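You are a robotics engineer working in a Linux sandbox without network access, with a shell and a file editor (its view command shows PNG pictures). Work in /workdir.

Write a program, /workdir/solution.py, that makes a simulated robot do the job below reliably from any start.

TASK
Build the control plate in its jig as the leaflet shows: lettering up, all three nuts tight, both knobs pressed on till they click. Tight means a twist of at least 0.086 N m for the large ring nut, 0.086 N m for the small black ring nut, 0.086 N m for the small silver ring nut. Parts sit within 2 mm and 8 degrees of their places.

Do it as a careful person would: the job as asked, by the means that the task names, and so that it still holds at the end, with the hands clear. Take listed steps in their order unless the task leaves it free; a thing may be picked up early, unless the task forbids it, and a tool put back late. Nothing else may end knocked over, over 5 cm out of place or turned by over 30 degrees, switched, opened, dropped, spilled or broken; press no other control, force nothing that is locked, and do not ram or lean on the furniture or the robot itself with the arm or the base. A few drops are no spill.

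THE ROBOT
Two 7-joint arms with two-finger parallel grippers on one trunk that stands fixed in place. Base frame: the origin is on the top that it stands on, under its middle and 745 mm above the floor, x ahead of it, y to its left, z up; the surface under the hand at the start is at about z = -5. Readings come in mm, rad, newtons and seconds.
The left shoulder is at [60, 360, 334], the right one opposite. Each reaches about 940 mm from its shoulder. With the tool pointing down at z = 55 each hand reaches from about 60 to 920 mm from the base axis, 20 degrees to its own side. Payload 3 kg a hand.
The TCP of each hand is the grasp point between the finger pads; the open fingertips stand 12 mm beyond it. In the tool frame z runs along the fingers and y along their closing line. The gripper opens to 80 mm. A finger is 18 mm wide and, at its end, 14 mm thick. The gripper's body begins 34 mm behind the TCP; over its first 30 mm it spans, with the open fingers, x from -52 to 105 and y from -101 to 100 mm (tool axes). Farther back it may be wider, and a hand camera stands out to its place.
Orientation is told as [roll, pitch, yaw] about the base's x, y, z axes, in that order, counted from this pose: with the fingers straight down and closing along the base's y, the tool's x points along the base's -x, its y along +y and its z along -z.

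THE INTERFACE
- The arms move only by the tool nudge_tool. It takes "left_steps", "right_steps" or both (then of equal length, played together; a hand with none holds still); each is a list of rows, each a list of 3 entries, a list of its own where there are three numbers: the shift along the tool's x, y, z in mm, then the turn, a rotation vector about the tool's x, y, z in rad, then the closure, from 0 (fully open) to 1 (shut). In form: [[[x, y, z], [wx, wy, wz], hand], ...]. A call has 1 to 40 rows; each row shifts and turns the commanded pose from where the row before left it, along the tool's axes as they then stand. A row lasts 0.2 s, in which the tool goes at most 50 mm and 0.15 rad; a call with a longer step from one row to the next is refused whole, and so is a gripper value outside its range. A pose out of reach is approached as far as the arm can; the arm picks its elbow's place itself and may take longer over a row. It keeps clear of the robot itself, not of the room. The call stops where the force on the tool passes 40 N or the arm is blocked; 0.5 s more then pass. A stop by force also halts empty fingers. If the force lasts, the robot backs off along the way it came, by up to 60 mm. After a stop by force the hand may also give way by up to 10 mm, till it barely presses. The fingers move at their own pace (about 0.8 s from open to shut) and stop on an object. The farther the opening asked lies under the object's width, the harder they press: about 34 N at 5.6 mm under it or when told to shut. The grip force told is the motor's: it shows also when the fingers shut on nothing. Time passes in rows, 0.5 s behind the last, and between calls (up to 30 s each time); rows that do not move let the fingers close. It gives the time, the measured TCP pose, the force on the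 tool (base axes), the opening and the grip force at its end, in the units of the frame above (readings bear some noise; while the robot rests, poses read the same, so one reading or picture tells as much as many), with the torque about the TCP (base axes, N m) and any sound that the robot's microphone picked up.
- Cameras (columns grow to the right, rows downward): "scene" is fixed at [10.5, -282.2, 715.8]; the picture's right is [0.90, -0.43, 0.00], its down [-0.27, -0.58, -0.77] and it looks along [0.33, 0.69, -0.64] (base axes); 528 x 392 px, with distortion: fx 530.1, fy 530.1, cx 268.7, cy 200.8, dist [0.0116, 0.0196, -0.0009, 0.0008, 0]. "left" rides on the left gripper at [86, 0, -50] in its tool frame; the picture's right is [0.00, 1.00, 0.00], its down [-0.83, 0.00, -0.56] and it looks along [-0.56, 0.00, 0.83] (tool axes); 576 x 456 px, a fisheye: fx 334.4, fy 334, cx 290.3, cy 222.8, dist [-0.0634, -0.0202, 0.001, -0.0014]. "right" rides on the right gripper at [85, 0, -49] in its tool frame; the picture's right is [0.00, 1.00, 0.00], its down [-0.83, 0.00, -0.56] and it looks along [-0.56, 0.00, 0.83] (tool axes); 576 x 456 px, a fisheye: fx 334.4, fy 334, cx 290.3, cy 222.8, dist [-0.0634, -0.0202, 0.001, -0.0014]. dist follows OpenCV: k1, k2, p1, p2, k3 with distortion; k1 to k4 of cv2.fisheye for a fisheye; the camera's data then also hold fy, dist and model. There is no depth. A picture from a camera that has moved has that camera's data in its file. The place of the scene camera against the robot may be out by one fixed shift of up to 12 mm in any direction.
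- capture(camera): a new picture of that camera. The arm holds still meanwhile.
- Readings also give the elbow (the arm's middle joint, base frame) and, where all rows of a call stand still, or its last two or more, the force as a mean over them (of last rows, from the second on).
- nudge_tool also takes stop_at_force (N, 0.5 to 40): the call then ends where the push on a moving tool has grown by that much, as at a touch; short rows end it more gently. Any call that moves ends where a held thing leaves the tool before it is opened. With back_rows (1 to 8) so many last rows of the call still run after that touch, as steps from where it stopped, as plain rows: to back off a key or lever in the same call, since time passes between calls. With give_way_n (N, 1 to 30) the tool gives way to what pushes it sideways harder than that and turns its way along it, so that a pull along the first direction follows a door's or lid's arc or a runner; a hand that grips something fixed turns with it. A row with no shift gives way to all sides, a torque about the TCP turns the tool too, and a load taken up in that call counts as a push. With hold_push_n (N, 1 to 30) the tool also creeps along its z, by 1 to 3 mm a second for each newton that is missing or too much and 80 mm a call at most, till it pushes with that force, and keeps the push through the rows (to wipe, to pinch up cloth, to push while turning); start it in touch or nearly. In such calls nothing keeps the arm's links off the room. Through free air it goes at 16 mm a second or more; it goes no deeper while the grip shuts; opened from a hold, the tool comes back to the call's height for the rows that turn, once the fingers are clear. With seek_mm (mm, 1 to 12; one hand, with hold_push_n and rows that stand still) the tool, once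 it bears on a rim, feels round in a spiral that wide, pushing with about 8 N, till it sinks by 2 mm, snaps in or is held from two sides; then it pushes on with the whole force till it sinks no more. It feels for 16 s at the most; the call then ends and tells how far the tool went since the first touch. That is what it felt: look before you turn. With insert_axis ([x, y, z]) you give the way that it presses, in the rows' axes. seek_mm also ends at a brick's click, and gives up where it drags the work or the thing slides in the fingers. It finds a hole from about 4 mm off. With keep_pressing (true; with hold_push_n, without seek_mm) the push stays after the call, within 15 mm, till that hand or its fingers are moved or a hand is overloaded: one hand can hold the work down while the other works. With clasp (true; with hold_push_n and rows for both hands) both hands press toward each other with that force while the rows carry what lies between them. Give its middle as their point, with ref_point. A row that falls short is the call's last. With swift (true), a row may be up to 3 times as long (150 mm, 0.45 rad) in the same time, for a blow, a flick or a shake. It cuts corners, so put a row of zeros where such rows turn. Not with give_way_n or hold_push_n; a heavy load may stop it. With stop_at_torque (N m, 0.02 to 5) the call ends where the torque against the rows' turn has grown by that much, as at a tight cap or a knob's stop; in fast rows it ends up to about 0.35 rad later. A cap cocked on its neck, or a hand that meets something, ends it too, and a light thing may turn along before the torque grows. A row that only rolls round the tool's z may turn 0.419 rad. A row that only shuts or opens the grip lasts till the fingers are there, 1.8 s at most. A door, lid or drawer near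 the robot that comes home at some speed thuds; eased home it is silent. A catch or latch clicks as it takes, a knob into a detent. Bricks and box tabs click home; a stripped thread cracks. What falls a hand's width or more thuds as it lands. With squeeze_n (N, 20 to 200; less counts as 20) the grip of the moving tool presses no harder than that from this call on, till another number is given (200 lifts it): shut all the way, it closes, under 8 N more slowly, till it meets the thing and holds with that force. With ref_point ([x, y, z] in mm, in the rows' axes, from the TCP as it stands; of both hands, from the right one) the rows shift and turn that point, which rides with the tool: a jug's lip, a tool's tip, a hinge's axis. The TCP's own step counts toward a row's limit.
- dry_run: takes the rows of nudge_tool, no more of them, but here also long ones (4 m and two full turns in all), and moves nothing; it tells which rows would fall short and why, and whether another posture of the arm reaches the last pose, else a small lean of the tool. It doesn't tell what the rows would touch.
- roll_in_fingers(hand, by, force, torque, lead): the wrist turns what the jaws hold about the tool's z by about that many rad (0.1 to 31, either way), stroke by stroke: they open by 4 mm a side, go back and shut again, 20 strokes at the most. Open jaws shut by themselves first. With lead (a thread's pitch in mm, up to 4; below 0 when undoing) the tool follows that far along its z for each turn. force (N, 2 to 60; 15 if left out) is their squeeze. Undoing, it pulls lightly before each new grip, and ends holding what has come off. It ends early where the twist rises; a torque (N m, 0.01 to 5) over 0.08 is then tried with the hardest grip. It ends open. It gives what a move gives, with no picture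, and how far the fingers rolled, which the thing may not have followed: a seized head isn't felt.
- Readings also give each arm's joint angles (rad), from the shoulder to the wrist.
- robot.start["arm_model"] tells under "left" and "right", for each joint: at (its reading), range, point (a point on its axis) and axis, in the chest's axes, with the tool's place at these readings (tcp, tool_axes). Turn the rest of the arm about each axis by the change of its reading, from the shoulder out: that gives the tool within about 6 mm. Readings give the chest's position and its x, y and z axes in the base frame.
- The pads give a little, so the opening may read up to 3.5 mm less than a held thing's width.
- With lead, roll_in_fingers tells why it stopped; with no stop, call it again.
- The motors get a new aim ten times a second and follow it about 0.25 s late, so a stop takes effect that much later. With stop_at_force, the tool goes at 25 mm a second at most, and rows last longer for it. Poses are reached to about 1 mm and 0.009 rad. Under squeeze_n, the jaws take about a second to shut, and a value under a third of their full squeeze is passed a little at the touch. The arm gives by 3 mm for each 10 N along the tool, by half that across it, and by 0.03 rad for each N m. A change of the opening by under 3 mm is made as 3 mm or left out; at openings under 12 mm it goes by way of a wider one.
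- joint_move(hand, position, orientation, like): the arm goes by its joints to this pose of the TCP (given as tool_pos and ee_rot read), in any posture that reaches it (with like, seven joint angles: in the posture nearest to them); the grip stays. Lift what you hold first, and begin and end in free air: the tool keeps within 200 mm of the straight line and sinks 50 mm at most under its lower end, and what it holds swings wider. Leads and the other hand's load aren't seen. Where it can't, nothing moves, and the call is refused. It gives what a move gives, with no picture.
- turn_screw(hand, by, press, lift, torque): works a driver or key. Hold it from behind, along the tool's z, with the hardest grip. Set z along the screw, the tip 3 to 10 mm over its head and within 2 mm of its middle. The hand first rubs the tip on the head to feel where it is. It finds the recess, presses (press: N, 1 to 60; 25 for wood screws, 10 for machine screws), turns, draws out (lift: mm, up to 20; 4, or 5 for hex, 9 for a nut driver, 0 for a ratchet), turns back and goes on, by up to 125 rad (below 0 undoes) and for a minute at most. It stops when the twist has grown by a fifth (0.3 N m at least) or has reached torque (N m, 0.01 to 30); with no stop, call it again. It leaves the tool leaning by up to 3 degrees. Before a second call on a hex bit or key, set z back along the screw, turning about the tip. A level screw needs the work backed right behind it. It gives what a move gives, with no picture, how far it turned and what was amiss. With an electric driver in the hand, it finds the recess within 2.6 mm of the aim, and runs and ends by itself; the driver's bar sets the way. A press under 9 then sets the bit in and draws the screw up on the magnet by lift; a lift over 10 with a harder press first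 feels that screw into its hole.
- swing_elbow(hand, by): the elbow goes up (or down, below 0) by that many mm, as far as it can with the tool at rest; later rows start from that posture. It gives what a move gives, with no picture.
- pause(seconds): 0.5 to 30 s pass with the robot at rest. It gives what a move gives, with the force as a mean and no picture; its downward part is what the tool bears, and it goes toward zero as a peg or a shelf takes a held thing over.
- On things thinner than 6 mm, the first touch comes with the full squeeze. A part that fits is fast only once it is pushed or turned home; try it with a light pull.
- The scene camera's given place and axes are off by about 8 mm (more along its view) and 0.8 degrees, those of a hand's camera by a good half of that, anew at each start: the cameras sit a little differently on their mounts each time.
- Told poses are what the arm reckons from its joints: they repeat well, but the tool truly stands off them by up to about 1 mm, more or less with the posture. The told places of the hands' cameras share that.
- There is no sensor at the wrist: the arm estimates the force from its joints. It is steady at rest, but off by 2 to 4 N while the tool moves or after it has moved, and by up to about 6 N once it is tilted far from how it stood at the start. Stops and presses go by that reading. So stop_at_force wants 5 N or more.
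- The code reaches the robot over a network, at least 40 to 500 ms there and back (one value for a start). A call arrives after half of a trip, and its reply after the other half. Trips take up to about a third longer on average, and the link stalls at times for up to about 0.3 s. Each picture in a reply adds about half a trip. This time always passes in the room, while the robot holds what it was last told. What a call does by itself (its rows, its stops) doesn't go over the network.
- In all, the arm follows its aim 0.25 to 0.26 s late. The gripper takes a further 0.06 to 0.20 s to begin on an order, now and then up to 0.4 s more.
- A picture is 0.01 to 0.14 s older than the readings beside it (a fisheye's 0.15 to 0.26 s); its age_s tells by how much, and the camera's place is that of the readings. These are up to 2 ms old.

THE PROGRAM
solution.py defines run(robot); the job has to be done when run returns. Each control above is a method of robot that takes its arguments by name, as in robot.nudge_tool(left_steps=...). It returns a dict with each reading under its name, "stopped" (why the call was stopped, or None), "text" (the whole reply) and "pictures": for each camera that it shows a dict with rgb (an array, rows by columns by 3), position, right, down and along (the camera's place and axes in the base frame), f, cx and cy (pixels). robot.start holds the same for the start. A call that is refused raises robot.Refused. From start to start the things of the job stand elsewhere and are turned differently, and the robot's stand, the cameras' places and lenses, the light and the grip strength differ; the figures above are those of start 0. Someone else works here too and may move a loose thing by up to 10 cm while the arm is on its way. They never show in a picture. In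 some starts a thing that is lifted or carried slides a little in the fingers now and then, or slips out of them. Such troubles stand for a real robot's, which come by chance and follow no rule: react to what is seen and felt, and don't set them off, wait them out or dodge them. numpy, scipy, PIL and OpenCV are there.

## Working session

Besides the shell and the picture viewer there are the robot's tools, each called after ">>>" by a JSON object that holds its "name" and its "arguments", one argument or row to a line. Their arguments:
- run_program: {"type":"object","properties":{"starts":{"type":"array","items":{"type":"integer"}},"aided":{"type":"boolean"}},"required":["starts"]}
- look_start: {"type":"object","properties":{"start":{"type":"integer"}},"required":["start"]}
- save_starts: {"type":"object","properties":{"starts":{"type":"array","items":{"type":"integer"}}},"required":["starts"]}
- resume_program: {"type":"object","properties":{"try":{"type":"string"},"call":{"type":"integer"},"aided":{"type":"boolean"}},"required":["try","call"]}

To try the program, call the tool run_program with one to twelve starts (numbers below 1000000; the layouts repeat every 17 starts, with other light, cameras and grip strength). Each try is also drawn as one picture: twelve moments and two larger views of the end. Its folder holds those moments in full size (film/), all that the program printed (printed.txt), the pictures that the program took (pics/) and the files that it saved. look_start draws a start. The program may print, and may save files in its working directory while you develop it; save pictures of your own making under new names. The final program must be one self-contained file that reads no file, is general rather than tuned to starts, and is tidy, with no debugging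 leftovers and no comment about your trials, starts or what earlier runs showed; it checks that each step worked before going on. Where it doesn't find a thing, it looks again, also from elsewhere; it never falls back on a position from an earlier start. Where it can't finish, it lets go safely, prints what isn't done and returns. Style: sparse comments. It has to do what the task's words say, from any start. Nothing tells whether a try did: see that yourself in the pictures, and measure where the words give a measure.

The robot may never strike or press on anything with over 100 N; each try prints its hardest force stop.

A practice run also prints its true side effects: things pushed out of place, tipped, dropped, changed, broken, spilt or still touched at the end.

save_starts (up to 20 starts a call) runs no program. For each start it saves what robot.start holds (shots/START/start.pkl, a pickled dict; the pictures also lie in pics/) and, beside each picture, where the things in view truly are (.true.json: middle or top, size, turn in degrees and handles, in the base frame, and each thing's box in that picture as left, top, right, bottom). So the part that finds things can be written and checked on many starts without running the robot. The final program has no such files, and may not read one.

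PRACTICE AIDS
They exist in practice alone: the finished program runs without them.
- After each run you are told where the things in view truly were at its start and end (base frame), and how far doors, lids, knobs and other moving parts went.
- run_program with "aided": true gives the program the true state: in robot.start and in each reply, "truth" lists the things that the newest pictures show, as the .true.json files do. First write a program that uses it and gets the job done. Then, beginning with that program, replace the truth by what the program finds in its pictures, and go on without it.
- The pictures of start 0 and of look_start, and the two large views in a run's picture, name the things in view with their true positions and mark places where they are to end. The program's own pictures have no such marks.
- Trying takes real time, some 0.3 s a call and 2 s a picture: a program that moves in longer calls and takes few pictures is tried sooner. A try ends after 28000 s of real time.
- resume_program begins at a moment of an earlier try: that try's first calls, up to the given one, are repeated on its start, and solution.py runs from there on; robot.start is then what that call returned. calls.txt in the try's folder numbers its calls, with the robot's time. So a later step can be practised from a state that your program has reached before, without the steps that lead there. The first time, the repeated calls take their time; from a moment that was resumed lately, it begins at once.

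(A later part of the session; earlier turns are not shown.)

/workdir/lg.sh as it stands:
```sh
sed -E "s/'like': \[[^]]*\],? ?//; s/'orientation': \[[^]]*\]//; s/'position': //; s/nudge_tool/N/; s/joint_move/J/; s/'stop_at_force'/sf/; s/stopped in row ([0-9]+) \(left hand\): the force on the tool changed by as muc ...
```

View /workdir/tmp/a.png

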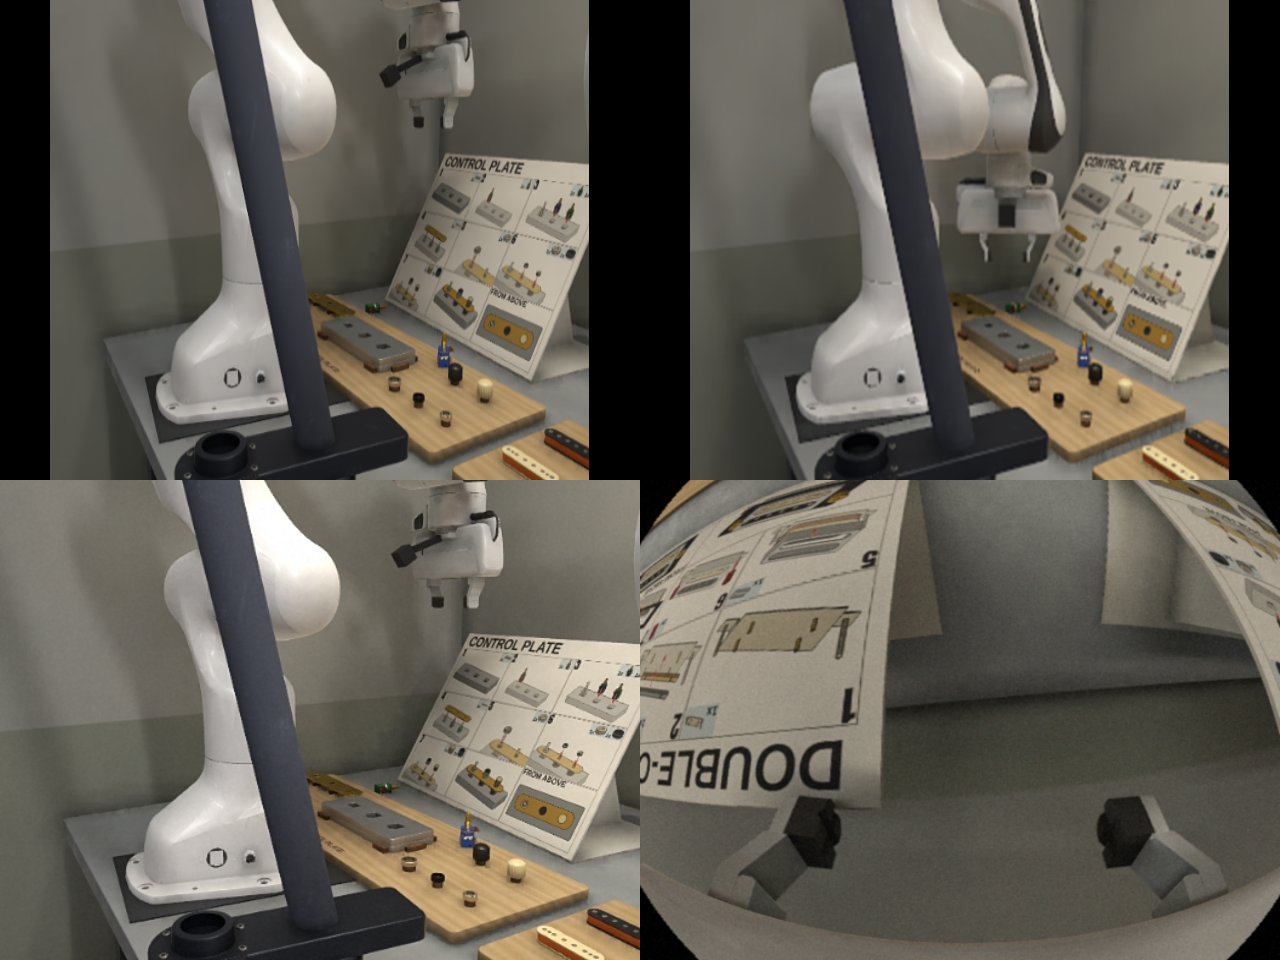

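```bash
cd /workdir && sed -i 's|s/, /,/g" /workdir|s/ ?stops so far: [0-9]+, the hardest at [0-9]+ N//; s/, /,/g" /workdir|' lg.sh && sh lg.sh 034_start39 | awk '/^[0-9]/{n=$1} /PLAN|PRINT|BUILT|over_seat .* nut|twist/{print n,$0}' | sed -E "s/^([0-9]+) [0-9]+ roll_in.* p /\1 roll /; s/ F \[.* q \[[^]]*\]//" | awk '$1>480 || $1<140' | cut -c1-170
```

```text
27    ## PLAN toggle switch cost 0.9 w 13.0 dare 0 [ 1. -0. 28.] (164 618 40 y97 l-10) (224 620 40 y67 l-10) False [-240.   10.    0.] tilt 0
58    ## PLAN toggle switch cost 7.1 w 11.3 dare 0 [-0. -1. 40.] (223 621 52 y127 l-10) (235 434 62 y157 l-10) True [-52.   0.  10.] tilt 0
113    ## PRINT Trying again: the arm finds no way to [235. 434.  78.].
127    ## PLAN toggle switch cost 4.6 w 16.5 dare 0 [-0.  1. 28.] (204 578 42 y157 l-10) (237 433 50 y-173 l-10) True [-52.   0.  10.] tilt 0
513    ## PRINT Trying again: a straight move is out of reach.
529    ## PLAN plate cost 18.8 w 35.8 dare 0 [65.  0.  9.] (275 520 30 y-85 l20) (249 317 56 y-83 l20) True [ 0.  0. 35.] tilt 0
576    ## BUILT plate TRUE [243.0,381.0,49.0] y-83.0 t0 [48.0,50.0]
576    ## PLAN large nut cost 3.2 w 18.3 dare 7 [ 0.  0. 13.] (213 237 32 y-83 l-0) (269 143 25 y-107 l-0) False [240.  -0.   0.] tilt 0
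622    ## PLAN large nut cost -0.0 w 18.3 dare 7 [ 0.  0. 13.] (269 143 25 y-107 l0) (334 191 25 y-100 l0) False [200.  70.   0.] tilt 0
651    ## PLAN large nut cost -0.2 w 18.3 dare 7 [ 0.  0. 13.] (334 191 25 y-10 l-0) (269 143 25 y-4 l-0) False [240.   0.   0.] tilt 0
688    ## PLAN large nut cost 0.4 w 18.3 dare 0 [ 0.  0. 13.] (268 143 25 y-33 l-0) (255 182 25 y-27 l-0) False [200. -10.   0.] tilt 0
717    ## PLAN large nut cost 14.4 w 18.3 dare 0 [ 2.  1. 13.] (256 180 25 y108 l-0) (237 435 62 y-128 l-0) True [-52.   0.  37.] tilt 0
765    ## over_seat large nut score 0.71 proud 4.9
783    ## over_seat large nut score 0.73 proud 5.2
862    ## over_seat large nut score 0.76 proud 3.5
939    ## over_seat large nut score 0.86 proud 1.9
987 roll [235.0,433.6,62.8] [0.005,0.0,-2.564] fingers rolled: 0.401 strokes: 2 stopped: the twist at the wrist rose to the torque asked for
992 roll [234.6,433.1,62.1] [0.0,0.001,-2.204] fingers rolled: 0.035 strokes: 2 stopped: the twist at the wrist rose to the torque asked for
996    ## over_seat large nut score 0.83 proud 1.0
996    ## BUILT large nut TRUE [236.0,433.0,53.0] y33.0 t0 [50.0,56.0]
996    ## PLAN black nut cost 0.5 w 14.3 dare 7 [ 0.  0. 13.] (219 186 32 y-83 l-0) (269 143 25 y-77 l-0) False [240.  -0.   0.] tilt 0
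1026    ## PLAN black nut cost 0.1 w 14.3 dare 0 [ 0.  0. 13.] (270 143 25 y-62 l0) (339 151 25 y-68 l-0) False [240.  70.   0.] tilt 0
1069    ## PLAN black nut cost 14.3 w 14.3 dare 0 [ 5. -0. 13.] (339 146 25 y97 l-0) (246 385 62 y-143 l-0) True [ 0.  0. 37.] tilt 0
1114    ## over_seat black nut score 0.79 proud 5.2
1127    ## over_seat black nut score 0.82 proud 5.0
1197    ## over_seat black nut score 0.82 proud 3.5
1261    ## over_seat black nut score 0.83 proud 1.8
1304 roll [242.4,381.5,62.5] [0.004,0.0,3.14] fingers rolled: 0.977 strokes: 2 stopped: the twist at the wrist rose to the torque asked for
1309 roll [242.0,381.5,62.6] [0.002,0.0,-2.558] fingers rolled: 0.035 strokes: 2 stopped: the twist at the wrist rose to the torque asked for
1313    ## over_seat black nut score 0.70 proud 0.5
1313    ## BUILT black nut TRUE [242.0,381.0,53.0] y0.0 t0 [50.0,56.0]
1313    ## PLAN silver nut cost 12.5 w 14.3 dare 0 [ 0.  0. 13.] (225 134 32 y-158 l-0) (248 330 62 y-158 l-0) True [52.  0. 37.] tilt 0
1361    ## PRINT Trying again: a straight move is out of reach.
1380    ## PLAN silver nut cost 23.6 w 14.3 dare 0 [ 0.  0. 13.] (242 523 26 y-179 l0) (248 330 62 y-173 l-0) True [52.  0. 37.] tilt 0
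1394    ## PRINT Trying again: a straight move fell short.
1414    ## PLAN silver nut cost 23.6 w 14.3 dare 0 [ 0.  0. 13.] (242 523 26 y-165 l0) (248 330 62 y-173 l-0) True [52.  0. 37.] tilt 0
1477    ## over_seat silver nut score 0.77 proud 5.4
1485    ## over_seat silver nut score 0.65 proud 5.0
1605    ## over_seat silver nut score 0.67 proud 3.3
1716    ## over_seat silver nut score 0.73 proud 1.8
1798 roll [248.1,329.4,62.6] [0.0,-0.002,2.562] fingers rolled: 0.384 strokes: 2 stopped: the twist at the wrist rose to the torque asked for
1805 roll [248.0,329.4,62.6] [0.0,-0.002,3.086] fingers rolled: 0.035 strokes: 2 stopped: the twist at the wrist rose to the torque asked for
1809    ## over_seat silver nut score 0.73 proud 0.7
1809    ## BUILT silver nut TRUE [248.0,329.0,53.0] y-104.0 t0 [50.0,56.0]
1809    ## PLAN black knob cost 4.0 w 19.5 dare 0 [-0.  1. 15.] (302 218 34 y-158 l-10) (243 382 72 y-158 l-10) True [ 0.  0. 44.] tilt 0
1897    ## PRINT Trying again: a straight move is out of reach.
1919    ## BUILT black knob TRUE [242.0,381.0,66.0] y-83.0 t0 [57.0,75.0]
1919    ## PLAN cream knob cost 3.2 w 19.5 dare 0 [ 0.  1. 15.] (308 162 34 y172 l-10) (249 330 72 y172 l-10) True [52.  0. 44.] tilt 0
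1975    ## BUILT cream knob TRUE [248.0,329.0,66.0] y-81.0 t0 [57.0,75.0]
1978    ## PRINT real 5855 s
```

```bash
cd /workdir && wc -l src/*.py && cat src/p1.py
```

```text
  336 src/p1.py
  210 src/p2.py
  176 src/p3.py
  205 src/p4.py
  210 src/p5.py
  181 src/p6.py
  421 src/p7.py
 1739 total
"""Builds the control plate in its jig with the left arm and its hand camera. Units: mm, rad, N."""
from collections import namedtuple
from contextlib import suppress
from copy import copy
from functools import lru_cache
from itertools import chain, islice, product, takewhile
from operator import itemgetter

import cv2
import numpy as np
from scipy import ndimage
from scipy.sparse.csgraph import dijkstra
from scipy.spatial.transform import Rotation

PI = np.pi
norm = np.linalg.norm
first, second = itemgetter(0), itemgetter(1)


class Trouble(Exception):
    """A step did not work."""


class Lost(Trouble):
    """A step did not work, and trying again will not help."""


class OutOfReach(Trouble):
    """The arm cannot make a planned move."""


# ---------------------------------------------------------------- geometry

def rot(vector):
    return Rotation.from_rotvec(vector).as_matrix()


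def rotvec(R):
    return Rotation.from_matrix(R).as_rotvec()


def rz(a):
    c, s, o = np.cos(a), np.sin(a), np.zeros(np.shape(a))
    return np.stack([c, -s, o, s, c, o, o, o, o + 1], -1).reshape(o.shape + (3, 3))


def ry(a):
    c, s, o = np.cos(a), np.sin(a), np.zeros(np.shape(a))
    return np.stack([c, o, s, o, o + 1, o, -s, o, c], -1).reshape(o.shape + (3, 3))


def wrap(a, period=2 * PI):
    return (a + period / 2) % period - period / 2


def unit(v):
    return v / (norm(v, axis=-1, keepdims=True) + 1e-12)


def grid(*axes):
    return np.stack(np.meshgrid(*axes, indexing="ij"), -1).reshape(-1, len(axes)).astype(float)


def downward(yaw, lean=0.0):
    """Tool axes with the fingers down; a lean above 0 raises the camera's side."""
    return rz(yaw) @ ry(lean) @ np.diag([-1.0, 1.0, -1.0])


class Pose:
    def __init__(self, p=(0, 0, 0), R=None):
        self.p = np.array(p, float)
        self.R = np.eye(3) if R is None else R

    def __call__(self, points):
        return np.asarray(points, float) @ self.R.T + self.p

    def __matmul__(self, other):
        return Pose(self(other.p), self.R @ other.R)

    @property
    def inv(self):
        return Pose(-self.p @ self.R, self.R.T)

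    @property
    def yaw(self):
        return np.arctan2(self.R[1, 0], self.R[0, 0])

    @property
    def tilt(self):
        return np.arccos(np.clip(self.R[2, 2], -1, 1))

    def moved(self, shift, turn=(0, 0, 0)):
        return Pose(self.p + shift, rot(turn) @ self.R)

    def toward(self, other, share):
        return self.moved(share * (other.p - self.p), share * rotvec(other.R @ self.R.T))

    def apart(self, other):
        return max(norm(other.p - self.p), 80 * norm(rotvec(other.R @ self.R.T)))

    def raised(self, height):
        return self.moved([0, 0, height])


# ---------------------------------------------------------------- the arm's shape and postures

SHOULDER = np.array([60.0, 360.0, 334.0])
UPPER_ARM, FOREARM, WRIST = np.array([[82.5, 0, 316], [-82.5, 0, 384], [-88, 0, 207]])
LIMITS = np.array([[-2.862, -1.727, -2.862, 0.105, -2.862, -0.575, -3.647],
                   [2.862, 1.727, 2.862, 3.036, 2.862, 3.124, 2.076]])
WEIGHTS = np.array([1, 4, 1, 4, 4, 4, 4])
# Balls that cover the links: link, centre in the link's frame, radius.
BALLS = np.array([
    [0, 0, 0, -290, 70], [0, -60, 0, -284, 90], [0, 0, 0, -240, 69], [0, 0, 0, -195, 69],
    [1, 0, 65, 0, 64], [1, 0, 50, -50, 58], [1, 0, 15, -110, 57], [1, 0, 0, -170, 57],
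    [2, 0, -65, 0, 64], [2, 0, 0, 0, 60], [2, 0, -50, 50, 58], [2, 0, -15, 110, 57], [2, 0, 0, 170, 57],
    [3, -82, 0, -90, 58], [3, 0, -60, 0, 66], [4, 0, 60, 0, 66], [4, -82, 0, 90, 58],
    [5, 0, 0, -220, 58], [5, 0, -50, -170, 48], [5, 0, -75, -85, 60], [5, 0, -76, 0, 63],
    [6, 0, 0, 0, 54], [6, -88, 0, -42, 52], [6, -88, 0, 15, 48],
    [7, 0, 0, -130, 47], [7, 0, 58, -125, 32], [7, -34, 0, -56, 22], [7, 55, 0, -75, 15],
    [7, 94, -10, -64, 12], [7, 94, 10, -64, 12], *[[7, 0, y, z, 31] for y in (-72, -36, 0, 36, 72) for z in (-60, -90)]], float)
LINK, RADII = BALLS[:, 0].astype(int), BALLS[:, 4]
# Straight moves may come a little nearer to the robot itself than joint moves.
JOINT_SPARE, NUDGE_SPARE, ROOM_SPARE = 1.0, -4.0, 8.0


def link_frames(q):
    """Axes and origins of the base and the seven links, for each row of joint angles."""
    R = [np.tile(np.eye(3), (len(q), 1, 1))]
    for i in range(7):
        R.append(R[-1] @ (ry(q[:, i]) if i % 2 else rz(-q[:, i])))
    shoulder = np.tile(SHOULDER, (len(q), 1))
    elbow = shoulder + R[3] @ UPPER_ARM
    wrist = elbow + R[4] @ FOREARM
    tcp = wrist + R[6] @ WRIST
    return np.stack(R, 1), np.stack([shoulder] * 3 + [elbow] * 2 + [wrist] * 2 + [tcp], 1)


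def tool_at(q):
    R, P = link_frames(q[None])
    return Pose(P[0, 7], R[0, 7])


def postures(pose):
    """All joint angles that reach a tool pose, evenly sampled."""
    q7 = np.linspace(*LIMITS[:, 6], 700)
    R6 = pose.R @ rz(q7)
    v = SHOULDER - pose.p + R6 @ WRIST
    a, b = norm(UPPER_ARM), norm(FOREARM)
    found = []
    with np.errstate(invalid="ignore"):
        q4 = np.arccos(((v ** 2).sum(1) - a * a - b * b) / (2 * a * b)) + np.arccos(UPPER_ARM @ FOREARM / a / b)
        v4 = -ry(-q4) @ UPPER_ARM - FOREARM
        v6 = np.einsum("nij,ni->nj", R6, v)
        for side in (1, -1):
            q6 = wrap(side * np.arccos(v4[:, 2] / np.hypot(v6[:, 0], v6[:, 2])) - np.arctan2(v6[:, 0], v6[:, 2]))
            v5 = np.einsum("nij,nj->ni", ry(q6), v6)
            q5 = wrap(np.arctan2(v5[:, 1], v5[:, 0]) - np.arctan2(v4[:, 1], v4[:, 0]))
            R3 = R6 @ (ry(q4) @ rz(-q5) @ ry(q6)).transpose(0, 2, 1)
            for s in (1, -1):
                found.append(np.stack([-np.arctan2(s * R3[:, 1, 2], s * R3[:, 0, 2]), s * np.arccos(R3[:, 2, 2]),
                                       -np.arctan2(s * R3[:, 2, 1], -s * R3[:, 2, 0]), q4, q5, q6, q7], 1))
    q = np.vstack(found)
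    q = q[((q > LIMITS[0]) & (q < LIMITS[1])).all(1)]
    run = np.cumsum(np.sqrt(np.diff(q, axis=0, prepend=q[:1]) ** 2 @ WEIGHTS))
    return q[np.unique(run // 0.2, return_index=True)[1]]


def ball_centres(q):
    R, P = link_frames(q)
    return P[:, LINK] + np.einsum("nkij,kj->nki", R[:, LINK], BALLS[:, 1:4])


def self_gaps(q):
    """Room to spare beyond the distance that the robot keeps from itself, at the forearm and at the hand."""
    c, near, far = ball_centres(q), LINK <= 2, LINK >= 5
    gaps = (norm(c[:, near, None] - c[:, None, far], axis=-1) - RADII[near, None] - RADII[far]).min(1)
    return gaps[:, LINK[far] < 7].min(1) - 20, gaps[:, LINK[far] == 7].min(1) - 42


def self_clearance(q):
    return np.minimum(*self_gaps(q))


def jacobian(R, P):
    axes = np.stack([R[:, i + 1, :, 1] if i % 2 else -R[:, i + 1, :, 2] for i in range(7)], 1)
    return np.concatenate([np.cross(axes, P[:, 7:] - P[:, [0, 0, 0, 3, 5, 5, 7]]) / 300, axes], 2)


def drift(q, start, goal):
    """The postures that the arm takes by itself on a straight move, and whether they get there."""
    count = 2 + int(start.apart(goal) / 10)
    path = [q]
    for share in np.r_[1:count + 1, count, count] / count:
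        pose, (R, P), step = start.toward(goal, share), link_frames(path[-1]), 0
        error = np.c_[(pose.p - P[:, 7]) / 300, rotvec(pose.R @ R[:, 7].transpose(0, 2, 1))]
        J = jacobian(R, P)
        for _ in range(2):
            step = (J @ np.linalg.solve(J.transpose(0, 2, 1) @ J + 1e-4 * np.eye(6), error[..., None]))[..., 0]
            J = J * ((path[-1] + step > LIMITS[0]) & (path[-1] + step < LIMITS[1]))[..., None]
        path.append(np.clip(path[-1] + step, *LIMITS))
    return path, (norm(error, axis=1) < 0.003) & (np.abs(np.diff(path, axis=0)).max((0, 2)) < 0.5)


def hops(a, b):
    """The costs of the small changes of posture from each of a to each of b; infinite for large ones."""
    gap = (a[:, None] - b) ** 2 @ WEIGHTS
    return np.where(gap < 0.6, 2.5 * gap + 0.4, np.inf)


def swings(q):
    return hops(q, q) + np.where(self_clearance(q) < JOINT_SPARE, np.inf, 0)


def hand_points(opening):
    """Points on the fingers and a little outside the gripper's body and its fittings, in the tool frame."""
    profile = [(0, 12), (7, 12), (14, 12), (0, 3), (15, 3), (0, -6), (16, -6), (8, -16), (22, -16), (27, -26)]
    fingers = [(x, s * (opening / 2 + y), z) for x in (-9, 0, 9) for s in (-1, 1) for y, z in profile]
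    span = np.linspace(-104, 104, 15)
    return np.vstack([fingers, grid([-22, 0, 22], span, [-31]), grid([-34, 34], span, [-62, -95]),
                      grid([-55, -38], [-18, 0, 18], [-34, -54, -74]), grid([72, 90, 107], [-15, 0, 15], [-37, -64])])


class Room:
    """Boxes that the arm keeps clear of. The hand travels above ceiling; daring is taken off the arm's margins."""

    def __init__(self):
        self.boxes, self.ceiling, self.daring = {}, 270.0, 0
        self.add("mast", Pose([0, 0, 0], ry(-0.18)), [-30, -35, 0], [30, 35, 1000])
        self.add("mast foot", Pose(), [-70, -60, -20], [70, 60, 110])

    def add(self, name, pose, low, high):
        low, high = np.array(low, float), np.array(high, float)
        self.boxes[name] = (pose((low + high) / 2), pose.R, (high - low) / 2)

    def place(self, part, pose):
        corners = part.shape.corners
        for piece, points in (("body", corners[corners[:, 2] < 25]), ("stem", corners[corners[:, 2] >= 25])):
            self.boxes.pop((part.name, piece), None)
            if pose is not None and len(points):
                self.add((part.name, piece), pose, points.min(0) * [1, 1, 0], points.max(0))

    def distance(self, points, far=50.0):
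        """How far each point is from the nearest box, up to far."""
        least, flat = np.full(points.shape[:-1], far), points.reshape(-1, 3)
        low, high = flat.min(0) - far, flat.max(0) + far
        centres, axes, halves = map(np.array, zip(*self.boxes.values()))
        reach = (np.abs(axes) * halves[:, None]).sum(2)
        for i in np.flatnonzero(((centres + reach > low) & (centres - reach < high)).all(1)):
            d = np.abs((points - centres[i]) @ axes[i]) - halves[i]
            least = np.minimum(least, norm(np.maximum(d, 0), axis=-1) + np.minimum(d.max(-1), 0))
        return least

    def clear(self, points, poses, margin):
        """Whether points of the tool stay clear on the straight way through the poses."""
        places = [pose(points) for pose in poses]
        swept = [np.linspace(a, b, 2 + int(norm(b[0] - a[0]) / 9))[1:] for a, b in zip(places, places[1:])]
        return all(self.distance(p, margin + 1.0).min() >= margin for p in places[:1] + swept)

    def arm_clearance(self, q):
        links = (LINK >= 3) & (RADII > 31)
        return (self.distance(ball_centres(q)[:, links], 120.0) - RADII[links]).min(1)

    def strain(self, q, spare):
        """How awkward each posture is: near joint limits, itself, the room or a singularity."""
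        def lack(value, enough):
            return np.maximum(0, 1 - value / enough) ** 2
        slack = np.minimum(q - LIMITS[0], LIMITS[1] - q)
        R, P = link_frames(q)
        elbow, dexterity = P[:, 3] - SHOULDER, np.linalg.svd(jacobian(R, P), compute_uv=False)[:, -1]
        (forearm, hand), free = self_gaps(q), self.arm_clearance(q)
        barred = (forearm < spare) | (np.minimum(hand - spare, free - ROOM_SPARE) < -self.daring)
        return (2 * lack(slack, np.array([.5, .4, .5, .25, .5, .4, .6])).sum(1) + 4 * lack(slack, 0.06).sum(1)
                + 4 * lack(hand, 40) + lack(hand, 4) + 3 * lack(forearm, 38) + lack(forearm, 4) + 6 * lack(free, 45)
                + 3 * lack(dexterity, 0.3) + (elbow[:, 1] / 300) ** 2 + ((326 - elbow[:, 2]) / 300) ** 2
                + np.where(barred, np.inf, 0))

    def effort(self, pose, spare=NUDGE_SPARE):
        q = postures(pose)
        return self.strain(q, spare).min() if len(q) else np.inf

    @lru_cache(300)
    def outlook(self, *poses):
        """The clear postures for the first pose, and what it costs to go on from each through the later poses."""
        q = postures(poses[0])
        cost = self.strain(q, NUDGE_SPARE) if len(q) else np.zeros(0)
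        q, cost = q[cost < np.inf], cost[cost < np.inf]
        return q, cost + self.onward(q, *poses)

    def onward(self, q, here, *poses):
        if not poses or not len(q):
            return np.zeros(len(q))
        if here.apart(poses[0]) > 35:
            poses = here.toward(poses[0], 1 / (1 + here.apart(poses[0]) // 35)), *poses
        later, cost = self.outlook(*poses)
        if np.isinf(cost).all():
            return np.full(len(q), np.inf)
        cost = (dijkstra(swings(later)) + cost).min(1)
        path, arrived = drift(q, here, poses[0])
        arrived &= self.strain(path[-1], NUDGE_SPARE) < np.inf
        return (hops(np.where(arrived[:, None], path[-1], q), later) + cost).min(1) + 8 * ~arrived

    def ways_out(self, pose, points):
        """Ways of two straight legs from a pose up to where a joint move may begin or end."""
        rise = max(0, self.ceiling + 24 - pose(points)[:, 2].min())
        margin = min(0, self.distance(pose(points)).min() - 0.1)
        outward = unit((pose.p - SHOULDER) * [1, 1, 0])
        for shift in (0, 15, 30, -25, 50, -50, 80, 110):
            gate = pose.raised(rise).moved(shift * outward)
            if self.clear(points, [gate], 13) and self.effort(gate, 5) < np.inf:
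                for knee in (pose.raised(rise * share) for share in (1, 0.5, 0.2, 0.05)):
                    if self.clear(points, [pose, knee, gate], margin) and self.effort(knee) < np.inf:
                        yield knee, gate

    def ways_in(self, points, *poses):
        """The ways down to the first pose on which some posture leads on through all of them."""
        return ((knee, gate) for knee, gate in self.ways_out(poses[0], points)
                if self.outlook(gate, knee, *poses)[1].min(initial=np.inf) < np.inf)

    def low_ways(self, start, end, points):
        """Ways between two poses in short legs that stay just above the work, each with a cost for its detour."""
        swing = rotvec(end.R @ start.R.T)
        outward = unit(((start.p + end.p) / 2 - SHOULDER) * [1, 1, 0])
        turns = [swing] + [swing - 2 * PI * unit(swing)] * bool(abs(swing[2]) > 1.2 and abs(unit(swing)[2]) > 0.99)
        for bow, (early, late), turn in product((0, 40, -40, 90), ((0, 1), (0.45, 1), (0.3, 0.7)), turns):
            t = np.linspace(0, 1, 101)
            p = start.p + np.outer(t, end.p - start.p) * [1, 1, 0] + np.outer(np.sin(PI * t), bow * outward)
            share = np.clip((t - early) / (late - early), 0, 1)
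            run = np.r_[0, np.cumsum(np.hypot(norm(np.diff(p, axis=0), axis=1) / 50, np.diff(share) * norm(turn) / 0.5))]
            stops = np.searchsorted(run, np.linspace(0, run[-1], 2 + int(run[-1])))
            poses = [Pose(p[i], rot(turn * share[i]) @ start.R) for i in stops]
            rises = [next((rise for rise in range(0, 120, 7) if self.clear(points, [a.raised(rise), b.raised(rise)], 9)), None)
                     for a, b in zip(poses, poses[1:])]
            if None not in rises:
                rises = np.maximum.accumulate(rises + [end.p[2] - start.p[2]])
                yield abs(bow) / 60 + early + 0.3 * norm(turn), [pose.raised(rise) for pose, rise in zip(poses, rises)]
```

```bash
cd /workdir && cat src/p2.py
```

```text
# ---------------------------------------------------------------- moving

NOTHING = np.zeros((0, 3))


def rows_between(start, goal, closure, step, turn=0.13):
    w = rotvec(start.R.T @ goal.R)
    n = int(np.clip(np.ceil(max(norm(goal.p - start.p) / step, norm(w) / turn)), 1, 40))
    return [[((goal.p - start.p) / n @ start.R @ rot(w * i / n)).tolist(), (w / n).tolist(), closure]
            for i in range(n)]


def told_pose(reply, hand):
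    return Pose(reply[hand + "_tool_pos"], Rotation.from_euler("xyz", reply[hand + "_ee_rot"]).as_matrix() @ downward(0))


def trail(before, node):
    """The nodes on a shortest way, without the first."""
    return trail(before, before[node]) + [node] if before[node] >= 0 else []


class Arm:
    def __init__(self, robot, room):
        self.robot, self.room = robot, room
        self.closure = float(np.clip(1 - robot.start["left_opening"] / 80, 0, 1))
        self.load, self.taken_at = NOTHING, None
        self.sounds = ""
        self.note(robot.start)

    def note(self, reply, goal=None):
        """Takes over the readings. Rows add to the commanded pose, so that is tracked as the aim."""
        slipped = len(self.load) and abs(reply["left_opening"] - self.opening) > 1.8
        self.pose = told_pose(reply, "left")
        self.q = np.array(reply["left_joint angles"])
        self.opening = reply["left_opening"]
        self.sounds += str(reply.get("heard") or "")
        self.aim = self.pose
        if goal is not None and not reply["stopped"] and norm(goal.p - self.pose.p) < 2:
            self.aim = goal.toward(self.pose, 0.4)
        if slipped:
            raise Trouble("a part slipped in the fingers")
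        return reply["stopped"] or ""

    @property
    def points(self):
        return np.vstack([hand_points(self.opening), self.load])

    def nudge(self, rows, goal=None, **options):
        return self.note(self.robot.nudge_tool(left_steps=rows, **options), goal)

    def still(self, count=1):
        return [[[0, 0, 0], [0, 0, 0], self.closure]] * count

    def jaws(self, opening, squeeze=200):
        self.closure = float(1 - opening / 80)
        self.nudge(self.still(2), self.aim, squeeze_n=squeeze)

    def joint_move(self, q, splits=3):
        goal = tool_at(q)
        try:
            reply = self.robot.joint_move(hand="left", position=goal.p.tolist(), like=q.tolist(),
                                          orientation=Rotation.from_matrix(goal.R @ downward(0)).as_euler("xyz").tolist())
        except self.robot.Refused:
            # With a load the robot refuses ways that tilt the tool much, but takes them in halves.
            return splits > 0 and self.joint_move((self.q + q) / 2, splits - 1) and self.joint_move(q, splits - 1)
        stopped = self.note(reply, goal)
        if stopped and "robot's body" not in stopped:
            raise Trouble("the arm was stopped")
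        return not stopped

    def margins(self, q):
        """For each posture, the room to spare at the robot itself, round the arm, round the hand and under it."""
        R, P = link_frames(q)
        points = self.points @ R[:, 7].transpose(0, 2, 1) + P[:, 7:]
        return np.stack([self_clearance(q), self.room.arm_clearance(q), self.room.distance(points, 30.0).min(1),
                         points[..., 2].min(1) - self.room.ceiling], 1)

    def prospect(self, poses):
        """The cost of going from here through the poses, and the postures to swing the elbow through first."""
        q, cost = self.room.outlook(self.aim, *poses)
        now = np.minimum(self.room.strain(self.q[None], NUDGE_SPARE), 20) + self.room.onward(self.q[None], self.aim, *poses)
        q, cost = np.vstack([self.q, q]), np.r_[now, cost]
        swing, before = dijkstra(swings(q), indices=0, return_predecessors=True)
        return (swing + cost).min(), q[trail(before, (swing + cost).argmin())]

    def swivel(self, poses):
        """Swings the elbow, with the tool at rest, to suit the way ahead."""
        for q in self.prospect(poses)[1]:
            if not self.joint_move(q, 0):
                break

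    def suits(self, goal):
        """Whether the postures that the arm takes by itself get it straight to a pose."""
        path, arrived = drift(self.q[None], self.aim, goal)
        spare = np.c_[self_gaps(np.vstack(path))[0] - NUDGE_SPARE, self.room.arm_clearance(np.vstack(path)) - 4]
        return (arrived[0] and (spare >= np.minimum(0, spare[0]) - 2).all() and "fall short" not in
                self.robot.dry_run(left_steps=rows_between(self.aim, goal, self.closure, 12))["text"])

    def straight(self, poses, step, force):
        """Goes to the first pose, by halves where the elbow has to be swung on the way; tells whether it touched."""
        goal = poses[0]
        if not self.suits(goal):
            self.swivel(poses)
            if not self.suits(goal):
                if self.aim.apart(goal) < 7:
                    raise OutOfReach("a straight move is out of reach")
                return self.straight([self.aim.toward(goal, 0.5), *poses], step, force) or self.straight(poses, step, force)
        stopped = self.nudge(rows_between(self.aim, goal, self.closure, step), goal, stop_at_force=force)
        if "blocked" in stopped or (not stopped and self.pose.apart(goal) > 3.2):
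            raise OutOfReach("a straight move fell short")
        return bool(stopped)

    def line(self, goal, tolerance=1.5):
        """Goes straight through free air."""
        if self.aim.apart(goal) > tolerance and self.straight([goal], 4, 12):
            raise Trouble("a straight move was stopped")

    def feel(self, goal, force=7):
        """Creeps toward a pose; tells whether something was touched."""
        return self.straight([goal], 1.2, force)

    def follow(self, way, later=()):
        self.swivel([*way, *later])
        for i, pose in enumerate(way, 1):
            if self.aim.apart(pose) > 1.5:
                self.line(pose)
                self.swivel([*way[i:], *later])

    def route(self, goal, rng, direct):
        """Joint waypoints to a posture, in short, clear legs; empty if there are none."""
        ends = np.array([self.q, goal])
        need = np.minimum(self.margins(ends).min(0) - [1, 2, 1, 1], [6, 20, 18, 16])
        vias = self.q + rng.uniform(-0.2, 1.2, (500, 1)).clip(0, 1) * (goal - self.q)
        vias += rng.normal(size=vias.shape) * rng.uniform(0.05, 0.6, (500, 1)) * [1, .6, 1, .6, 1, .6, 1]
        lifts = [drift(end[None], tool_at(end), tool_at(end).raised(up))[0][-1] for end in ends for up in (30, 70)]
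        vias = np.clip(np.vstack([vias, *lifts]), LIMITS[0] + 0.03, LIMITS[1] - 0.03)
        q = np.vstack([ends, vias[(self.margins(vias) >= need + 3).all(1)]])
        legs = norm(q[:, None] - q, axis=-1) ** 1.5 + 1
        legs[0, 1] = 1 if direct else np.inf

        def steps(a, b, size):
            return np.linspace(q[a], q[b], 2 + int(np.abs(q[a] - q[b]).max() / size))[1:]

        @lru_cache(None)
        def clear(a, b):
            return all((self.margins(steps(a, b, size)) >= need).all() for size in (0.25, 0.04))

        for _ in range(150):
            way = [0] + trail(dijkstra(legs, indices=0, return_predecessors=True)[1], 1)
            barred = next((leg for leg in zip(way, way[1:]) if not clear(*leg)), None)
            if barred is None:
                return [stop for leg in zip(way, way[1:]) for stop in steps(*leg, 1.2)]
            legs[barred] = np.inf
        return []

    def travel(self, *poses):
        """Goes round all obstacles to the first pose, in a posture that suits the later ones too."""
        rng, tried = np.random.default_rng(0), []
        options, cost = self.room.outlook(*poses)
        cost = cost / len(poses) + 0.07 * ((options - self.q) ** 2).sum(1)
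        cost[self_clearance(options) < JOINT_SPARE] = np.inf
        for q in options[np.argsort(cost)[:np.isfinite(cost).sum()]]:
            if any(np.abs(q - other).max() < 0.3 for other in tried) or len(tried) > 4:
                continue
            tried.append(q)
            for direct in (True, False):
                route = self.route(q, rng, direct)
                if not route:
                    break
                if all(self.joint_move(via) for via in route):
                    return True
        return False

    def leave(self):
        """Rises to the height of travel, as far as the arm can."""
        if (self.margins(self.q[None]) < [JOINT_SPARE, -np.inf, 13, 14]).any():
            up = [self.aim.raised(max(0, self.room.ceiling + 24 - self.aim(self.points)[:, 2].min()))]
            ways = islice(self.room.ways_out(self.aim, self.points), 12)
            with suppress(OutOfReach):
                self.follow(next((way for way in ways if self.prospect(way)[0] < np.inf), up))

    def visit(self, pose, *later, opening=None):
        """Comes down to a pose from above the work, in a posture that suits the later poses too."""
        self.leave()
        opening = self.opening if opening is None else opening
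        if opening < self.opening - 3:
            self.jaws(opening)
        for knee, gate in islice(self.room.ways_in(np.vstack([hand_points(opening), self.load]), pose, *later), 0, 9, 4):
            if self.travel(gate, knee, pose, *later):
                if opening > self.opening + 3:
                    self.jaws(opening)
                return self.follow([knee, pose], later)
        raise OutOfReach("the arm finds no way to %s" % pose.p.round())

    def low_way(self, start, later, points):
        """The low way from a pose to the later ones that suits the arm best; empty if there is none."""
        def cost(poses):
            return self.prospect(poses)[0] if start is self.aim else self.room.outlook(*poses)[1].min(initial=np.inf)
        options = ((detour + cost(way + later) / 8, way) for detour, way in self.room.low_ways(start, later[0], points))
        return min(islice((o for o in options if o[0] < np.inf), 5), key=first, default=(0, []))[1]

    def bring(self, pose, *later):
        """Goes low and slowly; goes over the top where that cannot be done."""
        way = self.low_way(self.aim, [pose, *later], self.points)
        with suppress(OutOfReach):
            if way:
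                return self.follow(way + [pose], later)
        return self.visit(pose, *later)
```

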